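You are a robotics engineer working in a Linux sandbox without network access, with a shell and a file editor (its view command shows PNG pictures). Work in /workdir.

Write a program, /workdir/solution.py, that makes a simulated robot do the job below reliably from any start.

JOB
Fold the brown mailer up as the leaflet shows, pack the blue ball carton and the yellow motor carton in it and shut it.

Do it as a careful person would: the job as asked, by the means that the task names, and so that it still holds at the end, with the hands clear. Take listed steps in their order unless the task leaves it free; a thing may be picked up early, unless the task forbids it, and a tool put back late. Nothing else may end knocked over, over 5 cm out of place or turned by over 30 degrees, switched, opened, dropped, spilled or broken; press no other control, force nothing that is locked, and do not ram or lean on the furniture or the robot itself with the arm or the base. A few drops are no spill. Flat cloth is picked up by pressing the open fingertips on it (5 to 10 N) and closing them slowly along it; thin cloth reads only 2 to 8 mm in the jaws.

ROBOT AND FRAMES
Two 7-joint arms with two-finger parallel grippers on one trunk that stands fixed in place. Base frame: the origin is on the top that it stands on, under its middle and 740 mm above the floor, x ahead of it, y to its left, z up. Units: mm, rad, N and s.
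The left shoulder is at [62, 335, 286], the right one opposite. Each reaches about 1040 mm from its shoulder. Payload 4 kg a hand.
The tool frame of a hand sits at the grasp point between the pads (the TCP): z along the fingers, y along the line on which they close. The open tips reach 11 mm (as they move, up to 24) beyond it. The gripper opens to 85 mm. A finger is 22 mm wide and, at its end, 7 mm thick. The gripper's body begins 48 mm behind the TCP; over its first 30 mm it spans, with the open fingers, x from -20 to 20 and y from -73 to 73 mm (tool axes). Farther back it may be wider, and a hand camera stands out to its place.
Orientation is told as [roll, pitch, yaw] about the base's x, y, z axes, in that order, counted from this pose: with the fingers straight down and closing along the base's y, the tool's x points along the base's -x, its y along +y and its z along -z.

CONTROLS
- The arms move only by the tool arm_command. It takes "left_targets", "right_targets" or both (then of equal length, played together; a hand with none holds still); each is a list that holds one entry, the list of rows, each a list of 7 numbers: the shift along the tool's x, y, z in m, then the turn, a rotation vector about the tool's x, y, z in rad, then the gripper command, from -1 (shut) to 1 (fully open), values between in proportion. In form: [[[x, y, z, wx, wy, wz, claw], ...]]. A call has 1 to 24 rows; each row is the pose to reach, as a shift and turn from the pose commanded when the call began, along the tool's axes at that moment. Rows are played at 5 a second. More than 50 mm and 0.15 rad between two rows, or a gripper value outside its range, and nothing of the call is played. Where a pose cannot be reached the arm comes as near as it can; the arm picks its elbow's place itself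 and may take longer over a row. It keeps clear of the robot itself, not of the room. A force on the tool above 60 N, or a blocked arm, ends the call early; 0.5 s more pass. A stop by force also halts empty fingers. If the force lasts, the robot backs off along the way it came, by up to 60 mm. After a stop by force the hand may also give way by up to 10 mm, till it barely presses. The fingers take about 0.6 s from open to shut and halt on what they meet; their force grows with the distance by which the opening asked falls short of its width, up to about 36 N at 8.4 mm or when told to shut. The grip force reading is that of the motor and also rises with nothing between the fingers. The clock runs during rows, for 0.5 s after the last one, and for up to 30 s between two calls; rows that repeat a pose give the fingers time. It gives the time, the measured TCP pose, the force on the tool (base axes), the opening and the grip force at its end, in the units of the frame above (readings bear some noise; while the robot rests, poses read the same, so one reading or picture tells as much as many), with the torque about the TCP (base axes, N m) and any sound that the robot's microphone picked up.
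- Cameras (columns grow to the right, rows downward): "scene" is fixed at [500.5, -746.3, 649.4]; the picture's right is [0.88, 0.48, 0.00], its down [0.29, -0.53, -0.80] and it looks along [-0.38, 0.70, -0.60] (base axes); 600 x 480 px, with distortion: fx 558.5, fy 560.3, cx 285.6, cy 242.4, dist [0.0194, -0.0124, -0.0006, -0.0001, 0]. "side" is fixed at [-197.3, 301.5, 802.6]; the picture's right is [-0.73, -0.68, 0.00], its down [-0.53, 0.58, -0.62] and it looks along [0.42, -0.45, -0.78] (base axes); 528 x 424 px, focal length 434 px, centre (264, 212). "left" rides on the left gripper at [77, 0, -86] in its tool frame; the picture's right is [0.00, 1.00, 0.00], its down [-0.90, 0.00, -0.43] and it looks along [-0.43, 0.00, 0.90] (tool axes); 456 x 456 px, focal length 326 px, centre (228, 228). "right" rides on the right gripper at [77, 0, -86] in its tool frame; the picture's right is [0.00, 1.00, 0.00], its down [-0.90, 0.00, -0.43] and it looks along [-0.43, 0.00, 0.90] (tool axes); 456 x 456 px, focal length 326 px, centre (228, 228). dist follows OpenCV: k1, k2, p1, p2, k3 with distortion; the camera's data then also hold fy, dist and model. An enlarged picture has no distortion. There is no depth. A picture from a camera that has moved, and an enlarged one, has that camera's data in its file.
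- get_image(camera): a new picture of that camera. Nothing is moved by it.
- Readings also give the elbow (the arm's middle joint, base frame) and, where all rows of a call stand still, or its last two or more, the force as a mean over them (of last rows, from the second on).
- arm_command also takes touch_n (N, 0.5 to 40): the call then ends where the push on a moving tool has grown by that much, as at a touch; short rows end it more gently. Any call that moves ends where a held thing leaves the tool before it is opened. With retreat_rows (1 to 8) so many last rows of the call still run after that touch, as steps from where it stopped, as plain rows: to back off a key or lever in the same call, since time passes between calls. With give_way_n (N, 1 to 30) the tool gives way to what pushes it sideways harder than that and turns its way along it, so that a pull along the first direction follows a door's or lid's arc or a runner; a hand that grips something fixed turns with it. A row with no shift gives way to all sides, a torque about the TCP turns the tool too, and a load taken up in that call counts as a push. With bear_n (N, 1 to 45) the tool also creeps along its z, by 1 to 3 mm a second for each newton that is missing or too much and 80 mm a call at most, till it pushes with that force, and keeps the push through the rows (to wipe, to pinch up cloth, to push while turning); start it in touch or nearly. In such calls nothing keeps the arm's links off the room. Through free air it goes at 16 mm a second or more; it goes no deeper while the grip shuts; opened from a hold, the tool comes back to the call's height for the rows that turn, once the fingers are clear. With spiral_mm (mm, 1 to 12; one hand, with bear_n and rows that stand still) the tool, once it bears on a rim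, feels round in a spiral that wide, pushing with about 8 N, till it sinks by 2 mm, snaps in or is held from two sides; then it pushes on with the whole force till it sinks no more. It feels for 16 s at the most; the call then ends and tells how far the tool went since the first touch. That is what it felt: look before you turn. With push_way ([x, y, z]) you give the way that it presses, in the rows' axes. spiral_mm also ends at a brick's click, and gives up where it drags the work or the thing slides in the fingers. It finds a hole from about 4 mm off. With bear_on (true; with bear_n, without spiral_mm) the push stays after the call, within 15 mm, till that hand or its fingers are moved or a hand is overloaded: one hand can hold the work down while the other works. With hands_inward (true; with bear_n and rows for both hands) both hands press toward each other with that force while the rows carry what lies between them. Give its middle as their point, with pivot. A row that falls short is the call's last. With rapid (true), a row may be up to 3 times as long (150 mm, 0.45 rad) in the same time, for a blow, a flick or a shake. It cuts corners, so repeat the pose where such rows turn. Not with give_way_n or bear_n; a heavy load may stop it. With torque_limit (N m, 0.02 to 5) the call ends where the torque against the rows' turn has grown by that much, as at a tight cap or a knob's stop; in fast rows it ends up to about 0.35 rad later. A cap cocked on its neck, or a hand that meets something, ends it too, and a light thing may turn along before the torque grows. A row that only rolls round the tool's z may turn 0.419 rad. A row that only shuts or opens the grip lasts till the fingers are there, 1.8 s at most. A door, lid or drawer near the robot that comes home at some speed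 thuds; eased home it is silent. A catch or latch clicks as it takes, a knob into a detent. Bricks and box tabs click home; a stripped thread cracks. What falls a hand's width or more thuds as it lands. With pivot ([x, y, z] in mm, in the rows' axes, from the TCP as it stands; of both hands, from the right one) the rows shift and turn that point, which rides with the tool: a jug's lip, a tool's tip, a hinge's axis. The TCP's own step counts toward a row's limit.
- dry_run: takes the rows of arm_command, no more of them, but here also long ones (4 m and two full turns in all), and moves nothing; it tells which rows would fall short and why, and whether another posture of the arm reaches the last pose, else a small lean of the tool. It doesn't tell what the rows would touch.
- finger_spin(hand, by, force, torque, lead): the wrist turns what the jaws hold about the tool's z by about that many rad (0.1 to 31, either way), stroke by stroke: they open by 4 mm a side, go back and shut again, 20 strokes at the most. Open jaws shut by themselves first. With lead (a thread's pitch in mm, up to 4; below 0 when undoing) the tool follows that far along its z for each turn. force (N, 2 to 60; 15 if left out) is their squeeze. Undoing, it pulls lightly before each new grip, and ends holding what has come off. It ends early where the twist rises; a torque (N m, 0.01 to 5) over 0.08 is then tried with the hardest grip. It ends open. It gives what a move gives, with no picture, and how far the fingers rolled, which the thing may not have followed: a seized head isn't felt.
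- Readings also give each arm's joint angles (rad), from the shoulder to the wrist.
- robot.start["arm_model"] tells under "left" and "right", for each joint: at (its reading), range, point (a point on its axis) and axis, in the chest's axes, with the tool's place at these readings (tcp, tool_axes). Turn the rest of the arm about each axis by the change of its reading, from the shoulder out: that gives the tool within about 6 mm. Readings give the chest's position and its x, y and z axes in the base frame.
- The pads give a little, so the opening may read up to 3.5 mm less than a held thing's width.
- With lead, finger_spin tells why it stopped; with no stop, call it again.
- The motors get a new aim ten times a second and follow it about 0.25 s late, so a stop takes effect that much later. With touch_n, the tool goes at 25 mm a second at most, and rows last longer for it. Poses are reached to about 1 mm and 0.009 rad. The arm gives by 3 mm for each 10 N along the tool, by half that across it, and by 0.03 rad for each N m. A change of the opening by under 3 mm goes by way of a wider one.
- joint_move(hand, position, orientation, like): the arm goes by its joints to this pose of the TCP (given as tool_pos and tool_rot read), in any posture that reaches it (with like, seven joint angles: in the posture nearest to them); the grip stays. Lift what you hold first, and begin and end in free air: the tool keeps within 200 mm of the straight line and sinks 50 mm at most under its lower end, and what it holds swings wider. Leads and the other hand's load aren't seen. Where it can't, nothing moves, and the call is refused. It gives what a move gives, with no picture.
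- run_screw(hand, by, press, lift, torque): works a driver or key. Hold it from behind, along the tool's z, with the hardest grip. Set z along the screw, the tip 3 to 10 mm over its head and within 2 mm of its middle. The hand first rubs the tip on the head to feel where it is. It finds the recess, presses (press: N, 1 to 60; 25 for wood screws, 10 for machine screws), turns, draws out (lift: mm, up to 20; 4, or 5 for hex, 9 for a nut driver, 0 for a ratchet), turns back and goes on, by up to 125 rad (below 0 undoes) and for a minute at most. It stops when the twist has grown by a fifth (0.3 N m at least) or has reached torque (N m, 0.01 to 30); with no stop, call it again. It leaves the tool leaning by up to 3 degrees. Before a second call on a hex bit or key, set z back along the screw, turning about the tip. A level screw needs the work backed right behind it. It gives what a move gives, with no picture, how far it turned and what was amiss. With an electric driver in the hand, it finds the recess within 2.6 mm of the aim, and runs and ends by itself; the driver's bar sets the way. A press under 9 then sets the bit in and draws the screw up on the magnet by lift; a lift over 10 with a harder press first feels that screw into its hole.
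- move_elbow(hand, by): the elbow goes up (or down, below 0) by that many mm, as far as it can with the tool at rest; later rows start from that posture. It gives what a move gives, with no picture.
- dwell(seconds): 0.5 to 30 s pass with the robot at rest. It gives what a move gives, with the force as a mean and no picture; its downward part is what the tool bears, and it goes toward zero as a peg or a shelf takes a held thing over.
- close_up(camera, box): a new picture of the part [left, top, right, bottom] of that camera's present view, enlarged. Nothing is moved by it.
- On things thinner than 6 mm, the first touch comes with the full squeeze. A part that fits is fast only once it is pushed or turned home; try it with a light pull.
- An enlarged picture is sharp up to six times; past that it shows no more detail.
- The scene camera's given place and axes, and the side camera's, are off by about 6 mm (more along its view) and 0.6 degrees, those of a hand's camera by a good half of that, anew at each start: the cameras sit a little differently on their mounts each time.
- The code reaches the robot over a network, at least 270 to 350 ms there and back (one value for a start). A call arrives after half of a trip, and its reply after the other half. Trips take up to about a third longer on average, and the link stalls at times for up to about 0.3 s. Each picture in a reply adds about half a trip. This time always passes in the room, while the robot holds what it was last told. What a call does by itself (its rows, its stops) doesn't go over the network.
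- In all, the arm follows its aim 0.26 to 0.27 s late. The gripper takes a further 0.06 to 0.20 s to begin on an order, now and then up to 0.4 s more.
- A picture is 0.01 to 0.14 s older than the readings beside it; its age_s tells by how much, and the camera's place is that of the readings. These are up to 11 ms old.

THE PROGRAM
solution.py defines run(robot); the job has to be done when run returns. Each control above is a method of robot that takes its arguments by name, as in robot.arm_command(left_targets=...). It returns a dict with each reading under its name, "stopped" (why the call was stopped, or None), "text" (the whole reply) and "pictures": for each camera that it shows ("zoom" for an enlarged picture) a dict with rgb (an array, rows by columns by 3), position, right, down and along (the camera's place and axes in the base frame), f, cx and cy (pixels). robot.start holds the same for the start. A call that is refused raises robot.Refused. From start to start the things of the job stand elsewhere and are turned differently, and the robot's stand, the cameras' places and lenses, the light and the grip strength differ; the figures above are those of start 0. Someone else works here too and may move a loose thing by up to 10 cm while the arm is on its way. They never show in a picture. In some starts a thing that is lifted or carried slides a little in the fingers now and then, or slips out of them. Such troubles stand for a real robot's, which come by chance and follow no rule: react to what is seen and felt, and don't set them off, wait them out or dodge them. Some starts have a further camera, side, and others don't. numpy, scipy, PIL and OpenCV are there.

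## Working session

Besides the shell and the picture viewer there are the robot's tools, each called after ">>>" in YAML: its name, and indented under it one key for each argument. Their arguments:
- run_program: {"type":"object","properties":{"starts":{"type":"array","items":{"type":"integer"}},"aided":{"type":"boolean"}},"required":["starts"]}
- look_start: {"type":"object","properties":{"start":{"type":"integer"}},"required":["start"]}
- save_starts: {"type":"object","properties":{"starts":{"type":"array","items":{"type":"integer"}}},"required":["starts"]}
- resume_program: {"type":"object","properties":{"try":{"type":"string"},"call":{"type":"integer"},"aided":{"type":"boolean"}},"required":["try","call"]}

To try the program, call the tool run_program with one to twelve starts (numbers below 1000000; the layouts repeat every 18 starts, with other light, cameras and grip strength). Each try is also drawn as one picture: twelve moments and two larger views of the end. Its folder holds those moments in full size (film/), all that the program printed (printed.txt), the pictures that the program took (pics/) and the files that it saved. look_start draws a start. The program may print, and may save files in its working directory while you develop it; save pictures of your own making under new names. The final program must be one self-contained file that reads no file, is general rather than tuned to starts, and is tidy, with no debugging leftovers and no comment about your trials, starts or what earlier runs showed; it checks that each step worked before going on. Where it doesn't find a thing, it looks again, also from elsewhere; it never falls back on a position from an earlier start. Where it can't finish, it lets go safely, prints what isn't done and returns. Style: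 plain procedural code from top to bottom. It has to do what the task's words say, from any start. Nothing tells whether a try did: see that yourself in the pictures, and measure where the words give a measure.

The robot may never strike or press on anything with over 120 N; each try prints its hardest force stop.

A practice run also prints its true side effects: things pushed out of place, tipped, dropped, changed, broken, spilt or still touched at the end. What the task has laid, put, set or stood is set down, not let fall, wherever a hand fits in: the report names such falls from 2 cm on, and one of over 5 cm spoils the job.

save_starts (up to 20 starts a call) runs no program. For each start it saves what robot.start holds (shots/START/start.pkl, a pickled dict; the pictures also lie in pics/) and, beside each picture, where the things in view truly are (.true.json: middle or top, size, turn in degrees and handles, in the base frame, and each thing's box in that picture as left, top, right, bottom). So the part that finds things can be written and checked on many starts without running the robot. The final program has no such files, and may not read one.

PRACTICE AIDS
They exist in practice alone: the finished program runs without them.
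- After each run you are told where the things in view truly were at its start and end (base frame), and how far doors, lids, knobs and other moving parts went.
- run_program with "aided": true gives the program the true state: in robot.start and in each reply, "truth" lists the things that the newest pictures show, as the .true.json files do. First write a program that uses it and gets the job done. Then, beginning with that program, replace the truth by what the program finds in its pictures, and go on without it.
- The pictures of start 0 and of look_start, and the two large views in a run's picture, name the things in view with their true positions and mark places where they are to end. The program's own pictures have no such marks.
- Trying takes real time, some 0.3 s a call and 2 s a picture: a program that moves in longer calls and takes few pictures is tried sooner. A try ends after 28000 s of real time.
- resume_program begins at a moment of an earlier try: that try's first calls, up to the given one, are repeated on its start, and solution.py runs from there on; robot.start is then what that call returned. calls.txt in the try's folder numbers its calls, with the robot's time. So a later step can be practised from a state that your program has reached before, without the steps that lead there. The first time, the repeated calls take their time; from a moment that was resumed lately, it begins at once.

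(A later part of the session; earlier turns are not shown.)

```bash
cd /workdir && md5sum solution.py && cp solution.py /tmp/solution_064.py && cp -r src /tmp/src_064 && ls runs/064_start1045 runs/064_start1045/film && ls runs/064_start1045/pics | wc -l && cat src/g_pack.py
```

```text
c878c5e9567500956fffbefa4ec39739  solution.py
runs/064_start1045:
calls.txt
film
film.png
pics
printed.txt
solution.py

runs/064_start1045/film:
00_0s.png
01_113s.png
02_212s.png
03_403s.png
04_549s.png
05_683s.png
06_755s.png
07_871s.png
08_919s.png
09_1002s.png
10_1082s.png
11_1185s.png
374


# ---------------------------------------------------------------- the cartons

LEANS = ((12, 1), (26, 1), (26, -1))    # tilts and camera sides with which a hand stays clear of the open lid
CARRY = 90.0


def carton_grip(name, tilt, camera, lift=0.0):
    """A grip across a carton, in its own frame, with the wrist leaning along its length."""
    _, wide, high = CARTONS[name]
    point = vec(-10 * sin(tilt), 0, TRAY_FLOOR + lift + high - 12.5 + 11 * sin(tilt))
    p, R, _ = tips(point, lean(tilt, U, camera * U), wide)
    return p, R, wide - 10


def is_packed(name):
    """Looks for a carton and tells whether it lies in the mailer. One that does not is in the mailer's way."""
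    place = find_carton(name)
    S.packed[name] = unplaced((place * vec(1, 1, 0), np.eye(3), 0))[0]
    S.blocks[name] = make_block(spots(grid((-45, 45), (-32, 32), [0]), place), 25)
    if (np.abs(S.packed[name][:2]) < (72, 40)).all():
        del S.blocks[name]
    else:
        del S.packed[name]
    return name in S.packed


def lid_block():
    points = spots(mailer_points(S.folds), S.place)
    return make_block(points[points[:, 2] > 70], 225)


def berth(name):
    """The place for a carton in the mailer's frame: the yellow one goes beside the blue one, or else on it."""
    if name == 'blue':
        return vec(-26, 4, -90)
    u = S.packed['blue'][0]
    return vec(next(spot for spot in (u + 56, u - 56, u) if abs(spot) < 45 or spot == u), 4, -90)


def picks(name, place, leans):
    """The ways to pick a carton up at a place, the easiest first."""
    found = []
    for hand, (tilt, camera), flip in product(HANDS, leans, (0, 180)):
        path = [above(carton_grip(name, tilt, camera)), carton_grip(name, tilt, camera, 50)]
        (margin,), (swivel,), (balls,) = ease_at(hand, path, [place + flip * Z], swivels=(0, -20, 20, -45, 45, -70, 70))
        margin = min(margin, (block_distance(balls, *lid_block()) - LINK_RADII).min() + 10)
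        found.append(SimpleNamespace(hand=hand, lean=(tilt, camera), place=place + flip * Z, margin=margin,
                                     swivel=swivel, balls=balls))
    return sorted(found, key=lambda pick: -pick.margin)


def check_carton(name, hand):
    if abs(width(hand) - CARTONS[name][1] + 1.5) > 5:
        raise Failed(f'the {name} carton is not in the fingers')


def pick_up(name, pick):
    """Looks at a carton once more from just above it, grips it and lifts it."""
    hand, grip, wide = pick.hand, carton_grip(name, *pick.lean), CARTONS[name][1]
    park(OTHER[hand], pick.balls)
    travel(hand, placed(opened(shifted(grip, 130 * Z), wide + 20), pick.place), pick.swivel)
    found = fit([take_view(hand)], name, pick.place, {}, {}, (12, 8, 5, 4))
    if found.share < 0.3 or apart(found.place, pick.place) > 25:
        raise Failed(f'the {name} carton has been moved')
    pick.place = found.place
    low = placed(grip, pick.place)
    glide(hand, [opened(shifted(low, 30 * Z), wide + 20)], step=25)
    if glide(hand, [opened(low, wide + 20)], step=4, touch_n=6) and measured(hand)[0][2] > low[0][2] + 5:
        raise Blocked(f'the fingers came down on something beside the {name} carton')
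    glide(hand, [opened(S.aim[hand], wide + 4)] + [opened(S.aim[hand], grip[2])] * 3)
    check_carton(name, hand)
    S.carrier, S.lifted = hand, name
    glide(hand, [shifted(low, 10 * Z), shifted(low, CARRY * Z)], step=15)
    check_carton(name, hand)


def carry(name, pick, goal):
    """Carries a carton low over the bench and round the lid, or high over everything if there is no such way."""
    def over_bench(places):
        return edge_distance(places * vec(1, 1, 0), S.edges) - 15

    hand, grip = pick.hand, carton_grip(name, *pick.lean, CARRY)
    start, S.blocks['lid'] = place_in(hand, grip), lid_block()
    chart = explore(start, 30, over_bench, {(hand, name): [grip]}, (hand, name))
    del S.blocks['lid']
    reached = chart.places[np.isfinite(chart.cost[1])]
    end = reached[np.argmin(apart(reached, goal))]
    places = np.vstack([start] + [leg[1][1:-1] for leg in legs_to(chart, end, (hand, name))] + [goal])
    _, swivels, balls = ease_at(hand, [above(grip), grip], places)
    park(OTHER[hand], np.vstack(balls))
    if apart(end, goal) < 70:
        lead(hand, [placed(grip, place) for place in places[1:]], 35)
    else:
        travel(hand, placed(grip, goal), swivels[-1])
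    check_carton(name, hand)


def set_down(name, pick, place, most):
    """Lowers a carton until it rests, and lets go unless that is more than most mm above the bench."""
    hand, low = pick.hand, placed(carton_grip(name, *pick.lean), place)
    glide(hand, [shifted(low, (CARRY - 10) * Z)], step=15)
    if not glide(hand, [shifted(low, -10 * Z)], step=4, touch_n=5) or measured(hand)[0][2] > low[0][2] + most:
        glide(hand, [shifted(low, CARRY * Z)], step=15)
        raise Failed(f'the {name} carton did not come to rest where it should')
    rest = opened(S.aim[hand], CARTONS[name][1] + 7)
    S.carrier, S.lifted, S.cartons[name] = None, None, place
    glide(hand, [rest] * 3)
    glide(hand, [shifted(rest, 20 * Z), shifted(rest, 160 * Z)], step=20)


def move_carton(name, pick, goal):
    """Takes a carton to the place that goal() tells. If that fails with the carton in hand, it is taken back."""
    pick_up(name, pick)
    try:
        carry(name, pick, goal())
        look(quick=True)
        set_down(name, pick, goal(), 25)
    except Failed:
        if S.carrier and width(pick.hand) > CARTONS[name][1] - 7:
            carry(name, pick, pick.place)
            set_down(name, pick, pick.place, 60)
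        raise


def pack(name):
    """Puts a carton in the open mailer and checks that it lies there. One that has fallen into it is laid anew."""
    def goal():
        return spots(berth(name)[None] * vec(1, 1, 0), S.place)[0] + (S.place[2] + berth(name)[2]) * Z

    let_go()
    fallen, S.lifted = S.lifted == name, None
    if is_packed(name) and not fallen:
        return
    options = picks(name, S.cartons[name], LEANS)
    options = [pick for pick in options if pick.margin > max(min(options[0].margin - 8, 25), -15)]
    if not options:
        raise Failed(f'no hand reaches the {name} carton')
    plan = arrange([way_of(workers=(pick.hand,), work={k: [placed(carton_grip(name, *pick.lean), berth(name))]})
                    for k, pick in enumerate(options)])
    let_go()
    move_carton(name, options[plan.key['work']], goal)
    if not is_packed(name):
        raise Failed(f'the {name} carton is not in the mailer')
```

View /workdir/runs/064_start1045/film.png

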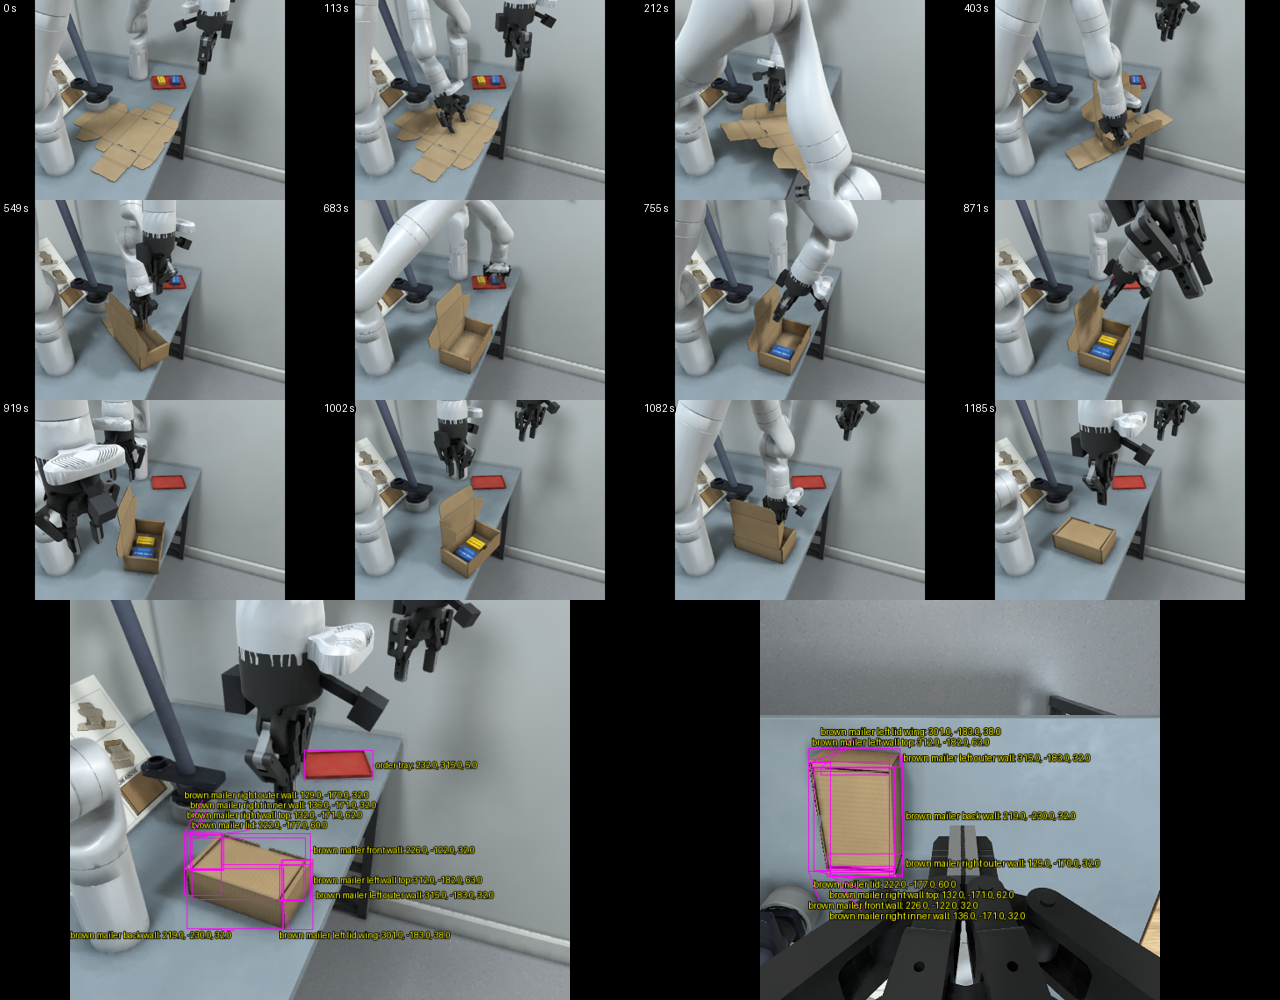

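```bash
cd /workdir && cat > /tmp/sheet.py <<'E'
import sys,glob
from PIL import Image, ImageDraw
runs=sys.argv[2:]
W,H=400,320
im=Image.new('RGB',(W*4,H*((len(runs)+1)//2)))
for i,r in enumerate(runs):
    fs=sorted(glob.glob(r+'/film/*.png'))
    for j,f in enumerate((fs[9],fs[11])):
        p=Image.open(f).convert('RGB').resize((W,H))
        ImageDraw.Draw(p).text((4,4),r.split('start')[-1]+' '+f.split('/')[-1],fill=(255,255,0))
        im.paste(p,((i%2*2+j)*W,i//2*H))
im.save(sys.argv[1])
E
python3 /tmp/sheet.py /tmp/sheetA.png runs/064_start10{38,39,40,41,42,43}; python3 /tmp/sheet.py /tmp/sheetB.png runs/064_start10{44,45,46,47,48,49}; for s in 38 42 43 45; do echo == $s; cat runs/064_start10$s/printed.txt; grep -n -i "thud\|blocked\|left the tool" runs/064_start10$s/calls.txt | cut -c1-200 | head -20; done; head -5 runs/064_start1045/calls.txt | cut -c1-300
```

```text
== 38
Trying again, since the yellow carton is not in the fingers.
The mailer is folded, packed and shut.
== 42
Trying again, since the left arm was stopped on its way (stopped (left hand): the arm was blocked (upper arm on something outside); the commanded pose is now the measured one).
The mailer is folded, packed and shut.
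== 43
Trying again, since the carton has slipped out of the fingers.
The mailer is folded, packed and shut.
== 45
Trying again, since the carton has slipped out of the fingers.
Trying again, since the carton has slipped out of the fingers.
Trying again, since the yellow carton is not in the fingers.
The mailer is folded, packed and shut.
1 0.3 s get_image
2 0.9 s get_image
3 1.5 s get_image
4 2.1 s get_image
5 5.7 s joint_move
```

View /tmp/sheetA.png

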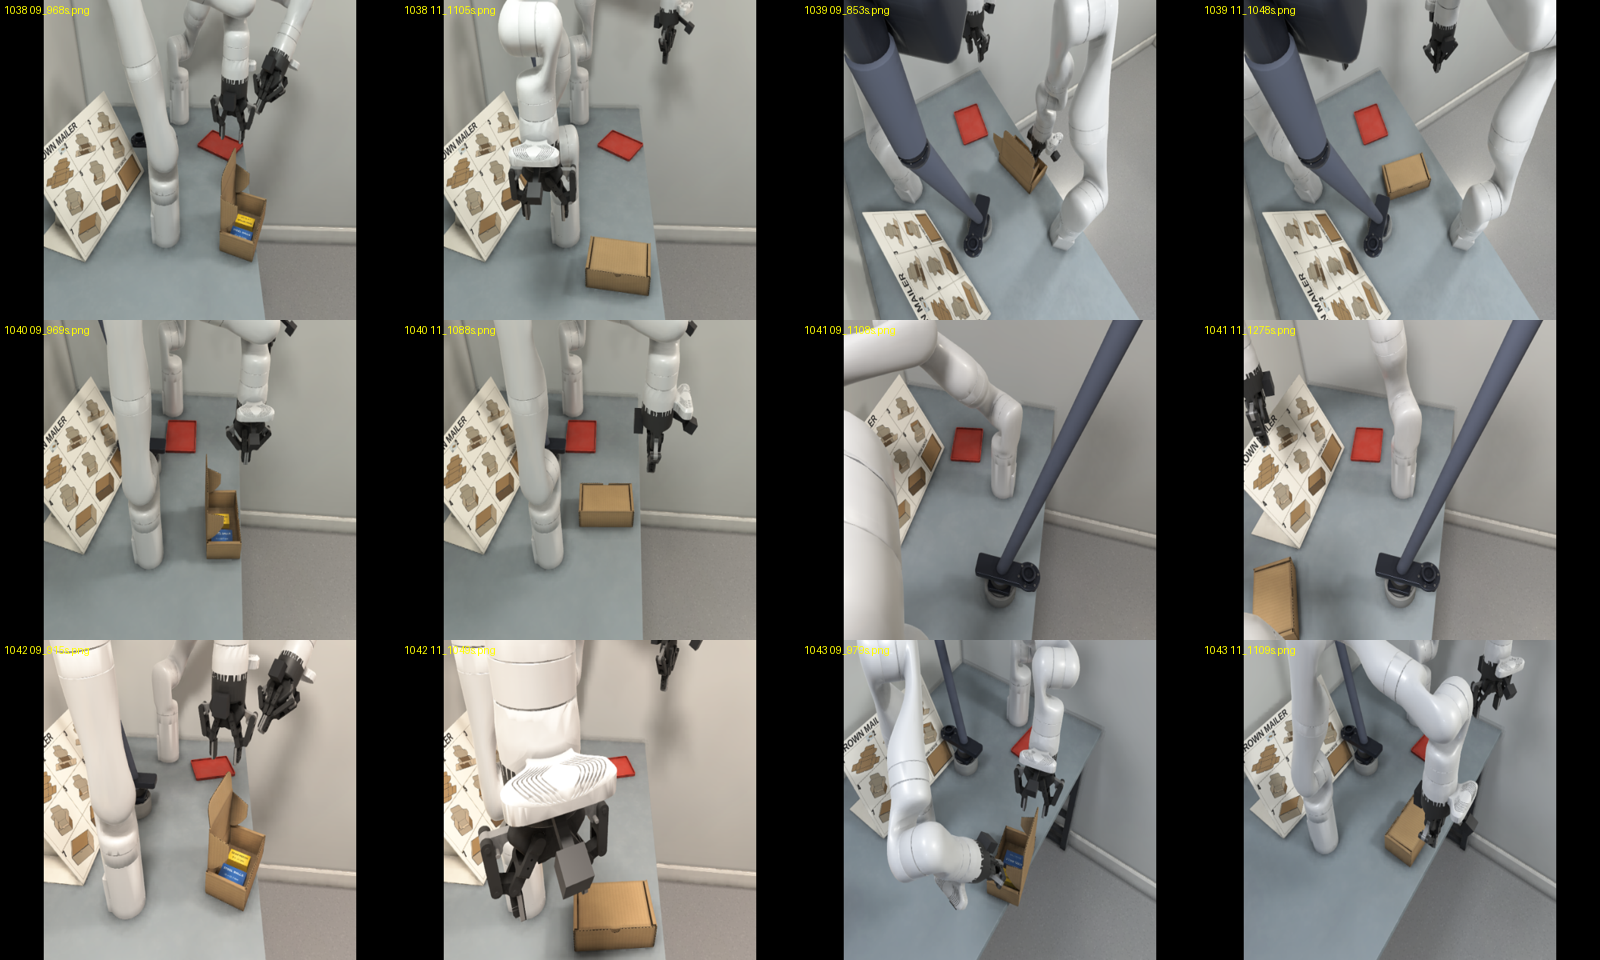

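View /tmp/sheetB.png

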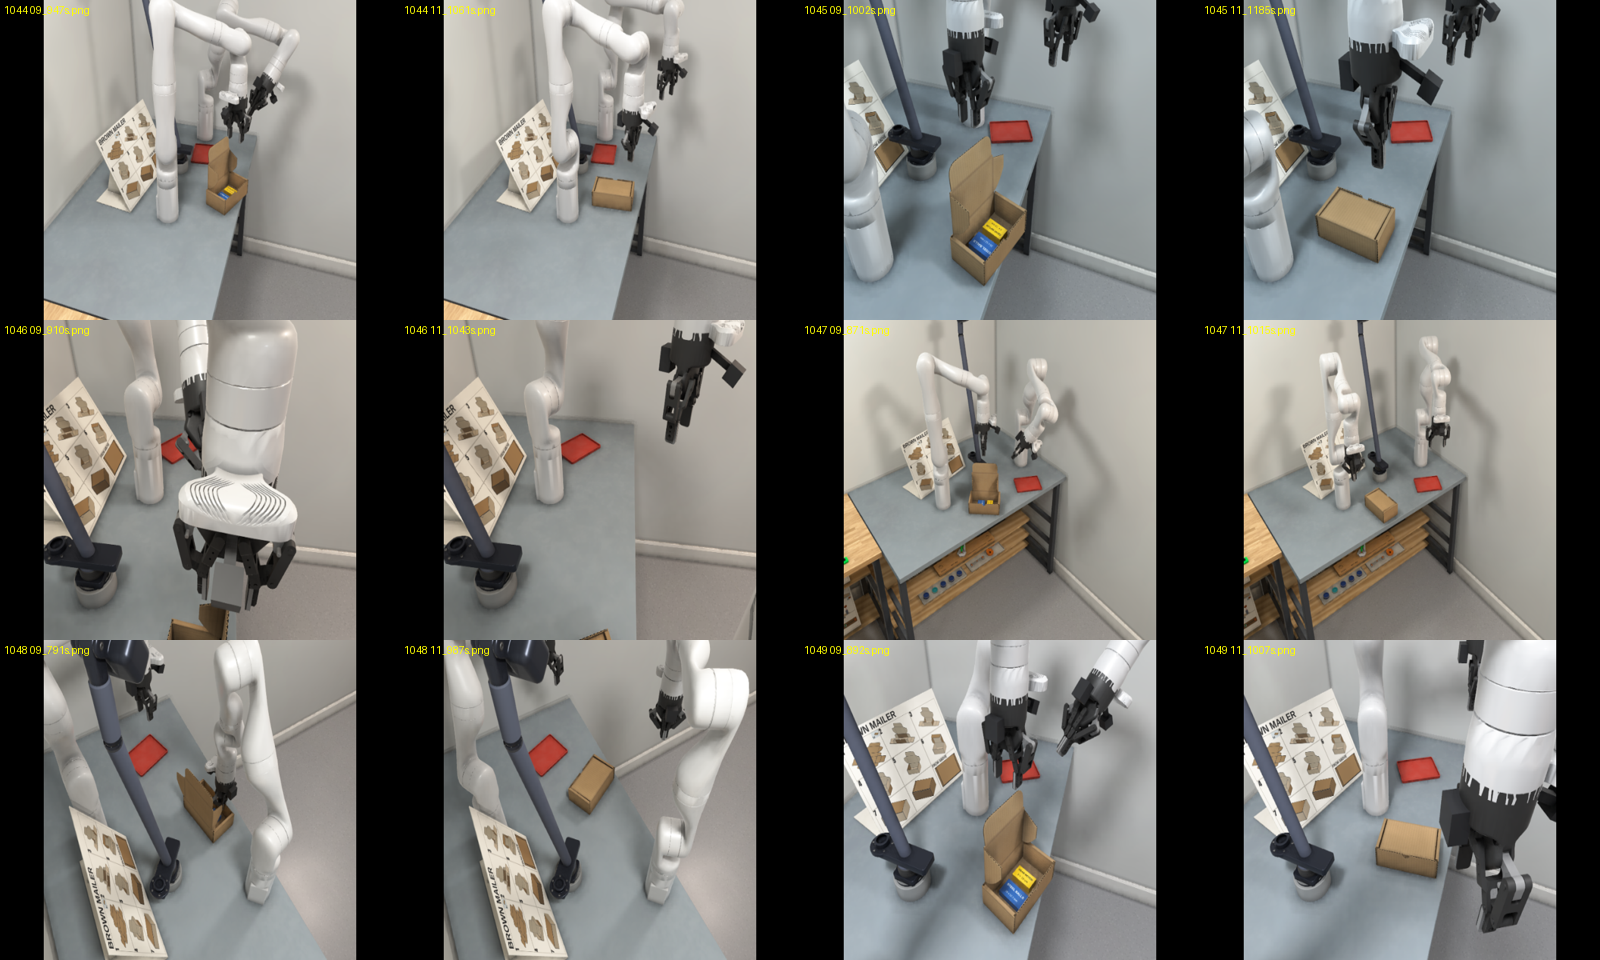

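```bash
cd /workdir && python3 - <<'E'
import glob,numpy as np,cv2
from PIL import Image, ImageDraw
im=Image.new('RGB',(456*4,456*2))
for i,s in enumerate((1039,1041,1046,1048)):
    fs=[f for f in sorted(glob.glob(f'runs/064_start{s}/pics/*.png')) if 'left' in f or 'right' in f]
    sc=[]
    for f in fs:
        h=cv2.cvtColor(cv2.imread(f),cv2.COLOR_BGR2HSV)
        b=((h[...,0]>100)&(h[...,0]<118)&(h[...,1]>140)&(h[...,2]>60)).sum(); y=((h[...,0]>21)&(h[...,0]<32)&(h[...,1]>170)&(h[...,2]>100)).sum()
        sc.append(min(b,y))
    ok=[f for f,x in zip(fs,sc) if x>500]
    for j,f in enumerate((ok[-3],ok[-1])):
        p=Image.open(f).convert('RGB'); ImageDraw.Draw(p).text((4,4),f'{s} '+f.split('/')[-1],fill=(255,0,0)); im.paste(p,(i*456,j*456))
im.resize((1368,684)).save('/tmp/inside.png')
E
cat /tmp/cs.py; python3 /tmp/cs.py 064_start1042 | cut -c1-6000; ls runs/064_start1042/film
```

```text
import sys,itertools
L=[l.split() for l in open(f'/workdir/runs/{sys.argv[1]}/calls.txt')]
out=[]
for k,g in itertools.groupby(L,lambda l:l[3]):
    g=list(g); c={'get_image':'I','arm_command':'a','joint_move':'J','dwell':'W','move_elbow':'E'}.get(k,k)
    out.append((f'[{g[0][0]}@{float(g[0][1]):.0f}]' if c in 'JW' else '')+c+(str(len(g)) if len(g)>1 else ''))
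print(' '.join(out))
I4 a [6@8]J a I a I a I a I a I a I3 [21@45]J a [23@53]J3 I4 [30@77]J a I a I a I a I a I a I3 [45@107]J2 a I a I a I a I a I a I3 [61@153]J2 I4 a5 [72@172]J2 a6 [80@204]W a5 I4 [90@234]J2 I4 a6 E a E a2 E I3 a [112@275]J a7 [120@300]W a4 I4 [129@315]J a9 [139@344]W a4 I4 [148@369]J I4 a4 I3 [160@386]J a3 [164@399]W a3 [168@410]W a2 I3 [174@424]J a E a E I3 a3 [185@443]J2 I4 a3 [194@464]J a3 [198@476]W a3 [202@488]W a2 I3 a I3 [212@509]J2 a6 [220@530]J2 a5 I3 a13 I3 a3 [249@591]J2 I4 a3 [258@610]J a5 I4 a14 I4 a3 I2 [291@669]J I [293@680]J2 a I a6 E a4 I3 a4 I5 [320@732]J I [322@737]J a [324@745]J a I a9 I3 a4 I3 a [347@787]J2 I4 a3 [356@809]J a4 [361@825]W a5 I4 [371@843]J2 I3 a4 I3 a3 [386@874]J I3 a3 [393@890]J a4 [398@906]W a5 I4 [408@927]J2 I3 a5 I3 a3 [424@957]J I4 a3 [432@967]J a4 [437@985]W a3 [441@994]J a15 [457@1026]W a5 I4 [467@1045]J2
00_0s.png
01_83s.png
02_136s.png
03_268s.png
04_369s.png
05_545s.png
06_623s.png
07_724s.png
08_781s.png
09_915s.png
10_957s.png
11_1049s.png
```

View /tmp/inside.png

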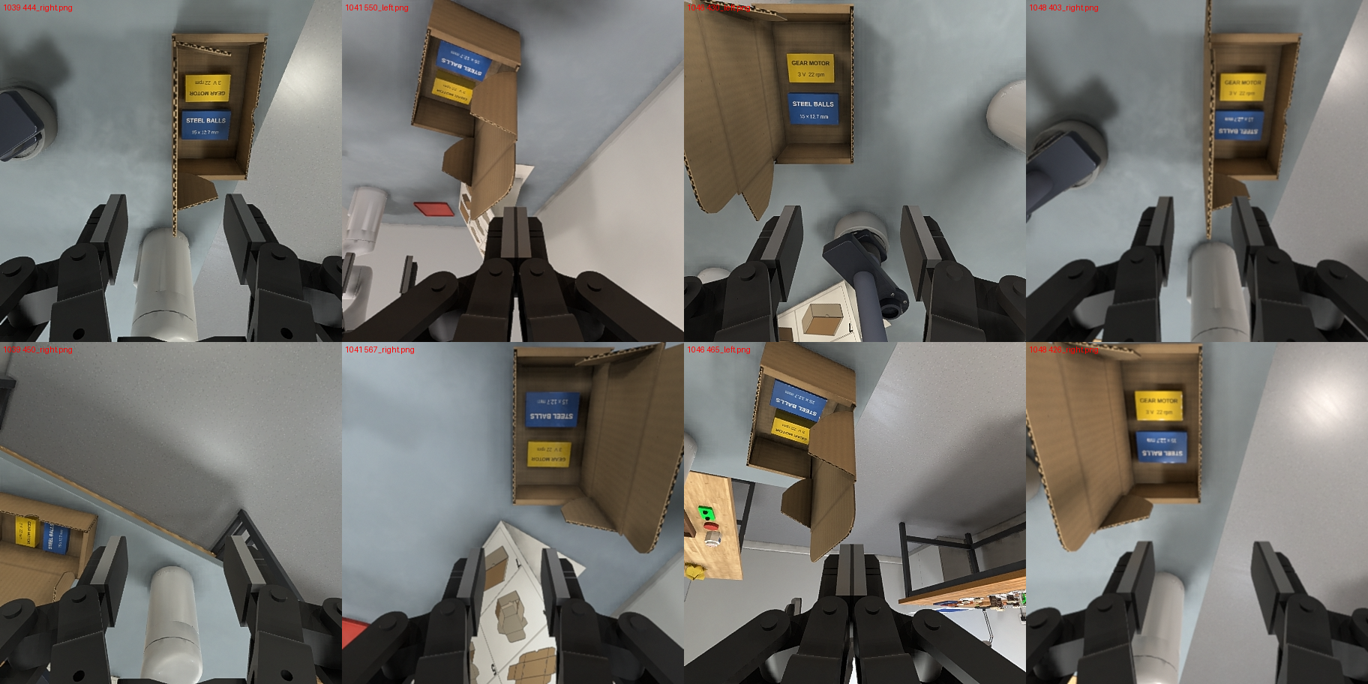

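```bash
cd /workdir && cat src/a_base.py src/c_plan.py
```

```text
"""Folds the brown mailer, packs the two cartons in it and shuts it.

Lengths are in mm, angles in degrees and forces in N unless a name says otherwise.
The mailer's own frame has u along its long walls, v towards the lid and z up.
A place is (x, y, yaw) of that frame on the bench; a pose is (position, axes, opening) of a hand.
"""
from contextlib import suppress
from itertools import groupby, product
from types import SimpleNamespace

import cv2
import numpy as np
from scipy.sparse import coo_matrix
from scipy.sparse.csgraph import dijkstra
from scipy.spatial import cKDTree
from scipy.spatial.transform import Rotation

U, V, Z = np.eye(3)
HANDS = ('left', 'right')
SIDE = {'left': 1, 'right': -1}
OTHER = {'left': 'right', 'right': 'left'}
DOWN = np.diag([-1.0, 1.0, -1.0])       # the tool's axes at zero roll, pitch and yaw
UPPER_ARM, FOREARM, HAND_LENGTH = 421.0, 314.4, 309.5
CORNER = np.array([-11.0, 0.0, 0.0])    # the fingertips' narrow edge, on the side away from the camera
CLEAR = 300.0                           # a hand at this height passes over everything on the bench
CARD = 3.0
CARTONS = {'blue': (72.0, 44.0, 17.0), 'yellow': (62.0, 36.0, 20.0)}
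TRAY_FLOOR = 4.0
BENCH = np.array([800.0, 1260.0])       # depth and length
EASEL = (420.0, 195.0, 270.0)           # the leaflet's stand, whose face leans back by 26 degrees

S = SimpleNamespace()                   # what is known of the robot, the room and the mailer


class Failed(Exception):
    """A step did not come out as it should."""


class Blocked(Failed):
    """An arm could not go where it should."""


# ---------------------------------------------------------------- geometry

def vec(*values):
    return np.array(values, float)


def cos(deg):
    return np.cos(np.radians(deg))


def sin(deg):
    return np.sin(np.radians(deg))


def wrap(angle, half=180.0):
    return (angle + half) % (2 * half) - half


def dot(a, b):
    return np.einsum('...i,...i->...', a, b)


def length(v):
    return np.sqrt(dot(v, v))


def unit(v):
    v = np.asarray(v, float)
    return v / np.maximum(length(v), 1e-9)[..., None]


def rot(axis, deg):
    return cv2.Rodrigues(unit(axis) * np.radians(deg))[0]


def heading(deg):
    return np.stack([cos(deg), sin(deg), 0 * cos(deg)], -1)


def bearing(v):
    return np.degrees(np.arctan2(v[..., 1], v[..., 0]))


def grid(*ranges):
    return np.stack(np.meshgrid(*ranges, indexing='ij'), -1).reshape(-1, len(ranges)).astype(float)


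def axes(z, x):
    """Axes with this z, and with x as near to the one given as can be."""
    z = unit(z)
    x = unit(x - z * dot(x, z))
    return np.column_stack([x, np.cross(z, x), z])


def lean(deg, way, camera):
    """Axes of a hand that points down, its wrist leaning towards way and its camera facing camera."""
    return axes(-(cos(deg) * Z + sin(deg) * unit(way)), camera)


def tip_length(opening):
    """How far the fingertips reach beyond the grasp point."""
    return np.sqrt(57.5 ** 2 - (opening / 2 - 5.5) ** 2) - 33.2


def tips(point, R, opening=0.0, offset=(0, 0, 0)):
    """The pose that puts a spot of the fingertips, offset from their middle, at point."""
    return np.asarray(point, float) - R @ (vec(0, 0, tip_length(opening)) + offset), R, opening


def shifted(pose, shift):
    return pose[0] + shift, pose[1], pose[2]


def opened(pose, opening):
    return pose[0], pose[1], opening


def above(pose):
    return shifted(pose, Z * max(0.0, CLEAR - pose[0][2]))


def frames(places):
    """Origins and axes of one place or of an array of places."""
    places = np.asarray(places, float)
    u, v = heading(places[..., 2]), heading(places[..., 2] + 90)
    return places * vec(1, 1, 0), np.stack([u, v, np.cross(u, v)], -1)


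def placed(pose, place=None):
    """A pose in the mailer's frame, told in the base frame."""
    origin, M = frames(S.place if place is None else place)
    return origin + M @ pose[0], M @ pose[1], pose[2]


def spots(points, places):
    """Where points of a thing lie when it stands at these places."""
    origin, M = frames(places)
    return origin[..., None, :] + points @ np.swapaxes(M, -1, -2)


def apart(a, b):
    return length((a - b)[..., :2]) + 2 * np.abs(wrap((a - b)[..., 2]))


def unplaced(pose):
    origin, M = frames(S.place)
    return M.T @ (pose[0] - origin), M.T @ pose[1], pose[2]


# ---------------------------------------------------------------- the mailer

def rectangle(u0, u1, v0, v1):
    return [(u0, v0), (u1, v0), (u1, v1), (u0, v1)]


def make_panels():
    """Each panel's parent, a point on its crease, the crease's direction and its outline on the flat blank."""
    panels = {
        'base': (None, (0, 0), (1, 0), rectangle(-93, 93, -54, 54)),
        'front': ('base', (0, -54), (-1, 0), rectangle(-90.2, 90.2, -114.5, -54)),
        'back': ('base', (0, 54), (1, 0), rectangle(-90.2, 90.2, 54, 115)),
        'lid': ('back', (0, 115), (1, 0), rectangle(-82.5, 82.5, 115, 219.3)),
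        'flap': ('lid', (0, 219.3), (1, 0), [(-77.7, 219.3), (77.7, 219.3), (77.7, 254), (71, 268), (57, 274.3),
                                             (-57, 274.3), (-71, 268), (-77.7, 254)])}
    ear = [(90.2, 57), (136.5, 57), (139.7, 60), (139.7, 97), (114.5, 111), (90.2, 112.5)]
    wing = [(82.5, 117.5), (97, 122), (110, 130), (123, 145), (134, 162), (134, 194.5), (82.5, 212)]
    for s in (1, -1):
        for name, parent, crease, outline in (
                ('front ear', 'front', 90.2, [(u, -v) for u, v in ear]),
                ('back ear', 'back', 90.2, ear),
                ('outer', 'base', 93, rectangle(93, 154.3, -55.3, 55.3)),
                ('top', ('outer', s), 154.3, rectangle(154.3, 160.7, -51, 51)),
                ('inner', ('top', s), 160.7, [(160.7, -51), (219.5, -48), (219.5, 48), (160.7, 51)]),
                ('front tab', ('inner', s), 219.5, rectangle(219.5, 222.5, -37.5, -19)),
                ('back tab', ('inner', s), 219.5, rectangle(219.5, 222.5, 19, 37.5)),
                ('wing', 'lid', 82.5, wing)):
            panels[name, s] = (parent, (s * crease, 0), (0, -s), [(s * u, v) for u, v in outline])
    return panels


PANELS = make_panels()
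FLAT = dict.fromkeys(PANELS, 0.0)


def panel_frames(folds):
    """The turn and shift that take each panel from the flat blank to where these folds put it."""
    result = {}
    for name, (parent, point, way, _) in PANELS.items():
        R, t = result.get(parent, (np.eye(3), np.zeros(3)))
        Q, crease = rot(vec(*way, 0), folds.get(name, 0.0)), vec(*point, CARD / 2)
        result[name] = R @ Q, t + R @ (crease - Q @ crease)
    return result


def mailer_points(folds):
    """Points along the edges of all panels, in the mailer's frame."""
    points = []
    for name, (R, t) in panel_frames(folds).items():
        corners = np.array([(u, v, CARD / 2) for u, v in PANELS[name][3]]) @ R.T + t
        for a, b in zip(corners, np.roll(corners, 1, 0)):
            points.extend(np.linspace(a, b, int(length(b - a) / 40) + 1, endpoint=False))
    points = np.array(points)
    return points[np.unique(np.round(points / 14), axis=0, return_index=True)[1]]


def swung(crease, outward, deg, radius):
    """A point on the outer face of a panel that has been folded up by deg."""
    return crease + radius * (cos(deg) * outward + sin(deg) * Z) + CARD / 2 * (sin(deg) * outward - cos(deg) * Z)


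# ---------------------------------------------------------------- choosing where and how to work

def shoulder(hand):
    return vec(60, 330 * SIDE[hand], 286)


def posture(hand, p, R, swivel):
    """Joint angles (rad), elbow and wrist for arrays of poses; swivel swings the elbow outward."""
    g, along = SIDE[hand], R[..., 2]
    wrist = p - HAND_LENGTH * along
    span = length(wrist - shoulder(hand))[..., None]
    line = (wrist - shoulder(hand)) / span
    top = unit(Z - line * line[..., 2:])
    part = np.clip((UPPER_ARM ** 2 - FOREARM ** 2 + span ** 2) / (2 * span), -420, 420)
    out = top * cos(swivel) + g * np.cross(top, line) * sin(swivel)
    elbow = shoulder(hand) + line * part + out * np.sqrt(UPPER_ARM ** 2 - part ** 2)
    upper, fore = unit(elbow - shoulder(hand)), unit(wrist - elbow)
    forward = np.where(dot(upper[..., :2], line[..., :2]) < 0, -1, 1)
    q1 = np.arctan2(upper[..., 1] * forward, upper[..., 0] * forward)
    level, hinge = heading(np.degrees(q1) + 90), unit(np.cross(upper, fore))
    q3 = np.arctan2(-dot(hinge, np.cross(level, upper)), dot(hinge, level))
    below = np.cross(hinge, fore)
    bend = np.where(dot(along, below) < 0, -1, 1)
    q5 = np.arctan2(dot(along, hinge) * bend, dot(along, below) * bend)
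    carried = below - (dot(below, along) / (1.0001 + dot(fore, along)))[..., None] * (fore + along)
    twist = np.arctan2(-dot(R[..., 0], np.cross(along, carried)), -dot(R[..., 0], carried))
    joints = [-g * q1, forward * np.arccos(upper[..., 2]), g * q3, np.arccos(np.clip(dot(upper, fore), -1, 1)),
              g * q5, bend * np.arccos(np.clip(dot(along, fore), -1, 1)), g * (twist - q5)]
    return np.stack(joints, -1), elbow, wrist


LINK_RADII = vec(60, 65, 55, 55, 55, 50, 50, 45, 35, 20)


def arm_points(hand, p, R, elbow, wrist):
    """Middles of the balls, with LINK_RADII, that stand for an arm from its upper part to its fingertips."""
    along = R[..., 2]
    return np.stack([(shoulder(hand) + elbow) / 2, elbow, (2 * elbow + wrist) / 3, (elbow + 2 * wrist) / 3, wrist,
                     p - 230 * along, p - 150 * along, p - 75 * along, p - 100 * along + 70 * R[..., 0],
                     p + 5 * along], -2)


def arm_now(hand):
    p, R, _ = measured(hand)
    return arm_points(hand, p, R, np.array(S.readings[hand + '_elbow'], float), p - HAND_LENGTH * R[..., 2])


def arm_at(hand, joints):
    """For an array of joint angles (rad): the tool's places and axes, the arm's balls and how the joints move them."""
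    model, R, t = S.model[hand], np.eye(3), np.tile(S.readings['chest position'], (len(joints), 1))
    points, spins = [], []
    for angle, at, point, axis in zip(joints.T, model['at'], model['point'], model['axis']):
        points.append(R @ point + t)
        R = R @ Rotation.from_rotvec(np.outer(angle - at, axis)).as_matrix()
        spins.append(R @ axis)
        t = points[-1] - R @ point
    p, R = R @ model['tcp'] + t, R @ np.transpose(model['tool_axes'])
    slopes = np.dstack([np.cross(spins, p - points) / 1000, spins]).swapaxes(0, 1)
    return p, R, arm_points(hand, p, R, points[3], points[5]), slopes


def follow(hand, joints, p, R):
    """Joint angles and balls along several paths of rows. The elbow drifts so that the joints move the least."""
    history = []
    at, now, balls, slopes = arm_at(hand, joints)
    for goal, turned in zip(p.swapaxes(0, 1), R.swapaxes(0, 1)):
        for parts in range(int(max(length(goal - at).max() / 40, np.abs(turned - now).max() / 0.1)) + 1, 0, -1):
            miss = np.hstack([(goal - at) / 1000, Rotation.from_matrix(turned @ now.swapaxes(1, 2)).as_rotvec()])
            change = np.linalg.solve(slopes @ slopes.swapaxes(1, 2) + 1e-4 * np.eye(7), slopes @ miss[..., None])
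            joints = joints + change[..., 0] / parts
            at, now, balls, slopes = arm_at(hand, joints)
        history.append((joints, balls))
    return [np.stack(part, 1) for part in zip(*history)]


def make_block(points, height):
    """An upright block of this height round these points: its sides' outward ways and offsets, and its height."""
    corners = cv2.approxPolyDP(cv2.convexHull(points[:, :2].astype(np.float32)), 8, True)[:, 0]
    ways = heading(np.r_[bearing(np.roll(corners, -1, 0) - corners) - 90, 0, 90, 180, 270])
    return ways, (points @ ways.T).max(0), height


def block_distance(points, ways, offsets, height):
    return np.maximum((points @ ways.T - offsets).max(-1), points[..., 2] - height)


def edge_distance(points, edges):
    """How far points lie within some of the bench's edges, each given as its outward way and its offset."""
    return np.min([offset - points @ way for way, offset in edges], 0)


def post_distance(points, x, y, radius, height):
    return np.maximum(np.hypot(points[..., 0] - x, points[..., 1] - y) - radius, points[..., 2] - height)


def from_pole(points):
    """How far points lie ahead of the axis of the robot's mast, which leans back."""
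    return points[..., 0] + np.interp(points[..., 2], (110, 720), (5, 155))


def mast_distance(points):
    """How far points lie from the robot's mast and its foot."""
    x, y, z = np.moveaxis(points, -1, 0)
    plate = np.sqrt((x - np.clip(x, -80, 45)) ** 2 + y ** 2 + (z - 105) ** 2) - 40
    pole = np.hypot(from_pole(points), y) - np.interp(z, (720, 790), (22, 60))
    return np.minimum(np.minimum(plate, pole), post_distance(points, 0, 0, 55, 80))


def arm_room(hand, points):
    """The least gap between an arm and the room, the robot's feet and the mast, round which it may not reach."""
    gaps = [mast_distance(points) - vec(5, 25, 30, 25, 15, 10, 5, 5, 5, 5),
            post_distance(points, 60, -330 * SIDE[hand], 70, 360),
            edge_distance(points, S.walls) - vec(-200, 75, 45, 20, 10, 10, 10, 10, 10, 10)]
    gaps += [block_distance(points, *block) for block in S.blocks.values()]
    own = post_distance(points[..., 5:, :], 60, 330 * SIDE[hand], 60, 350) - LINK_RADII[5:]
    behind = np.unwrap(np.arctan2(points[..., 1] * SIDE[hand], from_pole(points))).max(-1) > 3.3
    return np.minimum((np.min(gaps, 0) - LINK_RADII).min(-1), own.min(-1)) - 100 * behind


def arms_gap(a, b, count=10):
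    """The least gap between the first count balls of two arms; a and b are arrays of (..., poses, balls, 3)."""
    a, b = a[..., :, None, :count, None, :], b[..., None, :, None, :count, :]
    return (length(a - b) - LINK_RADII[:count, None] - LINK_RADII[:count]).min((-1, -2, -3, -4))


def by_way_of(start, stops, goal):
    """Seventeen points on each of the ways that go straight from start to a stop and straight on to goal."""
    return np.vstack([np.linspace(start, stops, 8, endpoint=False), np.linspace(stops, goal, 9)])


def detours(hand, goal):
    """The stops on the three clearest ways by the joints to a posture. The straight way has none."""
    start, (low, high) = vec(*S.readings[hand + '_joint angles']), np.transpose(S.model[hand]['range'])
    scatter = np.random.default_rng(0).normal(size=(300, 7)) * np.linspace(0, 0.8, 300)[:, None]
    stops = np.clip((start + goal) / 2 + scatter, low + 0.03, high - 0.03)
    stops[:, 1] = np.clip(stops[:, 1], -1.2, 1.2)
    paths = by_way_of(start, stops, goal)
    p, R, balls = (part.reshape(17, 300, *part.shape[1:]) for part in arm_at(hand, paths.reshape(-1, 7))[:3])
    mailer = spots(mailer_points(S.folds), S.place)
    rooms = np.array([arm_room(hand, balls), arms_gap(balls[:, :, None], arm_now(OTHER[hand])[None]) - 15,
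                      (block_distance(balls, *make_block(mailer, mailer[:, 2].max())) - LINK_RADII).min(-1),
                      p[..., 2] - p[[0, -1], 0, 2].min() + 60, 200 - length(p - by_way_of(p[0], p[8], p[16]))])
    toll = 1 + np.sum((np.maximum(0, 15 - rooms) / 7) ** 2, 0)
    cost = ((toll[1:] + toll[:-1]) / 2 * np.abs(np.diff(paths, axis=0)).max(-1)).sum(0) + 0.7 * scatter.any(-1)
    return [[(p[8, k], R[8, k], stops[k])] if k else [] for k in np.argsort(cost)[:3]]


def ease(hand, p, R, swivels=(0, -20, 20), drift=False):
    """How far (about in mm) an arm stays from its limits along each of several paths, given as (paths, poses, ...).

    Returns that margin, the swivel that gives it and the arm's balls."""
    best = None
    for swivel in swivels:
        q, elbow, wrist = posture(hand, p, R, swivel)
        span, points = length(wrist - shoulder(hand)), arm_points(hand, p, R, elbow, wrist)
        if drift:
            q, points = follow(hand, q[:, 0], p, R)
        twist = np.unwrap(q[..., 4] + q[..., 6], axis=-1)
        roll = np.abs(twist - q[..., 4] * np.minimum(1, np.abs(q[..., 5]) / 0.5))
        margin = np.min([span - 252, 730 - span, (2.02 - np.abs(q[..., 5])) * 250, (2.95 - roll) * 100,
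                         (3.0 - np.abs(q[..., 0])) * 100, arm_room(hand, points)], 0).min(-1)
        margin = np.minimum(margin, 45) - 0.2 * abs(swivel)
        if best is None:
            best = margin, np.full(margin.shape, float(swivel)), points
        better = margin > best[0]
        best = (np.where(better, margin, best[0]), np.where(better, swivel, best[1]),
                np.where(better[:, None, None, None], points, best[2]))
    return best


def ease_at(hand, poses, places, **options):
    """The same for a path in the mailer's frame at each of several places."""
    origin, M = frames(places)
    p, R = np.array([pose[0] for pose in poses]), np.array([pose[1] for pose in poses])
    return ease(hand, origin[:, None] + p @ M.transpose(0, 2, 1), M[:, None] @ R, **options)


def ease_of(hand, paths, **options):
    """The same for several paths of one length in the base frame."""
    return ease(hand, np.array([[pose[0] for pose in path] for path in paths]),
                np.array([[pose[1] for pose in path] for path in paths]), **options)


def points_room(points, places):
    """The least gap round these points of the mailer at these places. What lies flat slides under the robot's feet."""
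    if len(places) > 2000:
        return np.concatenate([points_room(points, part) for part in np.array_split(places, 2)])
    every = spots(points, places)
    gaps = [(edge_distance(every, S.walls) - 10).min(-1)]
    gaps += [(block_distance(every, *block) - 5).min(-1) for block in S.blocks.values()]
    standing = every[:, points[:, 2] > 6]
    if standing.size:
        gaps += [post_distance(standing, 60, 330 * s, 55, 300).min(-1) for s in (1, -1)]
        gaps += [mast_distance(standing).min(-1)]
    return np.min(gaps, 0)


def swept(*changes):
    """The points that the mailer passes through as its folds change in these ways."""
    now = mailer_points(S.folds)
    points = np.vstack([mailer_points({**S.folds, **change}) for change in changes])
    return points[length(points[:, None] - now).min(1) > 3]


def support(points, places):
    """How far these points of the mailer lie within the bench."""
    return edge_distance(spots(np.array(points, float), places), S.edges).min(-1)


def weight_centre():
    """The centre of the mailer's weight in its own frame, folded as it is now."""
    centres, areas = [], []
    for name, (R, t) in panel_frames(S.folds).items():
        outline = np.array(PANELS[name][3], np.float32)
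        centres.append(R @ vec(*outline.mean(0), 0) + t)
        areas.append(cv2.contourArea(outline))
    return np.average(centres, 0, areas)


def footing(places):
    """The margin with which the mailer, folded as it is now, stands on the bench and clear of all else."""
    margin = support([weight_centre(), np.zeros(3)], places) - 15
    near = margin > -60
    if near.any():
        margin[near] = np.minimum(margin[near], points_room(mailer_points(S.folds), places[near]))
    return margin


def spread(count, most):
    """At most so many of the numbers below count, evenly spread."""
    return np.unique(np.linspace(0, count - 1, most).round().astype(int))


def sample(path):
    """A few poses that stand for a path and for the way down to it."""
    return [above(path[0])] + [path[i] for i in spread(len(path), 5)]


def way_of(side=0, on_bench=((0, 0, 0),), moving=np.zeros((1, 3)), workers=HANDS, **parts):
    """A way to do a step: for each of its parts, the paths to pick from. The holder does those named hold.

    The points on_bench need the bench under them, and the moving ones need room."""
    return SimpleNamespace(side=side, on_bench=on_bench, moving=moving, workers=workers, parts=parts)


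def worth(margin):
    """What a margin is worth in effort: nothing more beyond 35 mm, and much less as it gets tight."""
    return np.minimum(margin, 35) - np.maximum(0, 15 - margin) ** 2 / 4


def choose(ways, places, effort):
    """Picks the way to do a step together with the hands and the place for it, given the effort of getting there."""
    plans, effort = [], effort + sum(90 * (apart(places, place) < 70) for place in S.shunned)
    for way, worker in ((way, worker) for way in ways for worker in way.workers):
        hands = {name: OTHER[worker] if name.startswith('hold') else worker for name in way.parts}
        room = points_room(way.moving, places)
        margin = np.min([support(way.on_bench, places) + 15, room + 5, 3 * room + 5], 0).clip(None, 45)
        for name, paths in way.parts.items():
            live = margin >= min(-10, margin.max())
            margin[live] = np.minimum(margin[live], np.max(
                [screen(hands[name], sample(path), places[live]) for path in paths.values()], 0))
        best = np.argsort(effort - worth(margin))[:40]
        plans.append(detailed(way, hands, places[best], margin[best], effort[best]))
    return max(plans, key=lambda plan: plan.score)


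def detailed(way, hands, places, margin, effort):
    """Picks the path and the elbow's swivel for each part of a way at each of a few places, and then the place."""
    keys, swivels, arms, each = {}, {}, {}, np.arange(len(places))
    for name in sorted(way.parts, key=lambda name: name.startswith('hold')):
        options = way.parts[name]
        room, swivel, balls = map(np.array, zip(*(ease_at(hands[name], [above(path[0])] + path, places, drift=True)
                                                  for path in options.values())))
        balls = balls[:, :, spread(balls.shape[2], 11)]
        for other in (arms[part][:, 1:] for part in arms if hands[part] != hands[name]):
            room = np.min([room, arms_gap(balls[:, :, 1:], other, 7) + 15, arms_gap(balls[:, :, 1:], other, 5) - 15], 0)
        held = np.array([[(hands[name], key) == (S.holder, S.grip)] for key in options])
        best = np.argmax(np.minimum(room, 30) + 10 * held + room / 1000, 0)
        keys[name], swivels[name], arms[name] = [list(options)[i] for i in best], swivel[best, each], balls[best, each]
        margin = np.minimum(margin, room[best, each])
    k = np.argmax(worth(margin) - effort)
    key, swivel, balls = ({name: picked[name][k] for name in way.parts} for picked in (keys, swivels, arms))
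    return SimpleNamespace(side=way.side, place=places[k], margin=margin[k], score=worth(margin[k]) - effort[k],
                           hand=hands, key=key, swivel=swivel, balls=balls,
                           path={name: way.parts[name][key[name]] for name in key})


def screen(hand, poses, places, **options):
    """The margin of a path at many places, worked out in full only where the wrist is within reach."""
    span = length(spots(np.array([p - HAND_LENGTH * R[:, 2] for p, R, _ in poses]), places) - shoulder(hand))
    margin = np.minimum(span - 252, 730 - span).min(-1)
    near = margin > -10
    if near.any():
        margin[near] = ease_at(hand, poses, places[near], **options)[0]
    return margin


def explore(start, spacing, room, grips, held):
    """Charts the cheapest ways to take a thing from start to the places of a lattice, changing grips where needed.

    room tells the thing's own margin at places, and grips holds a few poses for each pair of a hand and a grip.
    The chart has a layer of nodes for each of these pairs, after one for the thing that nobody holds."""
    step = vec(spacing, spacing, spacing / 2)
    cells = grid(*(np.arange((low - at) // spacing, (high - at) // spacing + 1)
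                   for at, low, high in zip(start, (-200, -780), (680, 780))), np.arange(360 / step[2]))
    margin = room(start + cells * step)
    free = margin > min(-5, room(start[None])[0] - 3)
    cells, margin = cells[free], margin[free]
    places, count, first = start + cells * step, len(cells), np.argmin(length(cells))
    pairs = cKDTree(cells + vec(100, 100, 0), boxsize=(200, 200, 360 / step[2])).query_pairs(1.8, output_type='ndarray')
    span = length(wrap(places[pairs[:, 0]] - places[pairs[:, 1]]) * vec(1, 1, 1.6)) / 50
    links, layers = [], [None, *grips]
    for layer, (hand, key) in enumerate(grips, 1):
        gap = screen(hand, grips[hand, key], places, swivels=(0,))
        if (hand, key) == held:
            gap[first] = max(gap[first], 10)
        toll = 1 + (np.maximum(0, 22 - np.minimum(gap, margin)) / 9) ** 2 + 5 * np.maximum(0, -5 - gap)
        usable = gap > -16
        twist = posture(hand, *placed(grips[hand, key][-1], places)[:2], 0.0)[0][:, 4::2].sum(-1)
        linked, nodes = usable[pairs].all(-1) & (np.ptp(twist[pairs], axis=-1) < 2), np.flatnonzero(usable)
        links += [np.column_stack([pairs[linked] + layer * count, span[linked] * toll[pairs[linked]].mean(-1)]),
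                  np.column_stack([nodes, nodes + layer * count, 4 + toll[nodes]])]
    a, b, price = np.vstack(links).T
    graph = coo_matrix((price, (a.astype(int), b.astype(int))), shape=(count * len(layers),) * 2)
    cost, before = dijkstra(graph, False, first + count * (layers.index(held) if held in layers else 0), True)
    return SimpleNamespace(places=places, layers=layers, cost=cost.reshape(-1, count), before=before)


def legs_to(chart, goal, wish):
    """The charted way to the place nearest to goal, as pairs of a grip and its places.

    It ends in the wished grip if that costs little more."""
    count, k = len(chart.places), np.argmin(apart(chart.places, goal))
    layer = chart.layers.index(wish) if wish in chart.layers else 0
    nodes, legs = [k + count * layer * (chart.cost[layer, k] < chart.cost[0, k] + 5)], []
    while chart.before[nodes[-1]] >= 0:
        nodes.append(chart.before[nodes[-1]])
    for layer, part in groupby(nodes[::-1], lambda node: node // count):
        places = chart.places[np.array(list(part)) % count]
        places[:, 2] = np.unwrap(places[:, 2], period=360)
        places[1:-1] = (places[:-2] + 2 * places[1:-1] + places[2:]) / 4
        if len(places) > 1:
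            legs.append((chart.layers[layer], places))
    return legs


def park(hand, avoid):
    """Takes an idle hand to where it is clear of the other arm's balls in avoid."""
    if S.aim[hand][0][2] > CLEAR - 30 and arms_gap(arm_now(hand)[None], avoid) > 90:
        return
    poses = []
    for turn in range(-30, 91, 15):
        way = heading(SIDE[hand] * turn)
        for radius, height, tilt in ((300, 340, 0), (420, 340, 0), (480, 480, 35), (480, 800, 80)):
            p = shoulder(hand) * vec(1, 1, 0) + way * radius + Z * height
            poses.append((p, lean(tilt, -way, way + Z), S.aim[hand][2]))
    margin, swivel, balls = ease_of(hand, [[pose] for pose in poses])
    way = np.array([length(pose[0] - S.aim[hand][0]) for pose in poses])
    i = np.argmax(worth(margin) + np.minimum(arms_gap(balls, avoid), 100) - way / 40)
    travel(hand, poses[i], swivel[i])


def stand_clear():
    """Takes both hands away from the mailer."""
    column = spots(np.linspace(400 * Z, 100 * Z, len(LINK_RADII)), S.place)
    for hand in HANDS:
        park(hand, np.array([column, arm_now(OTHER[hand])]))
```

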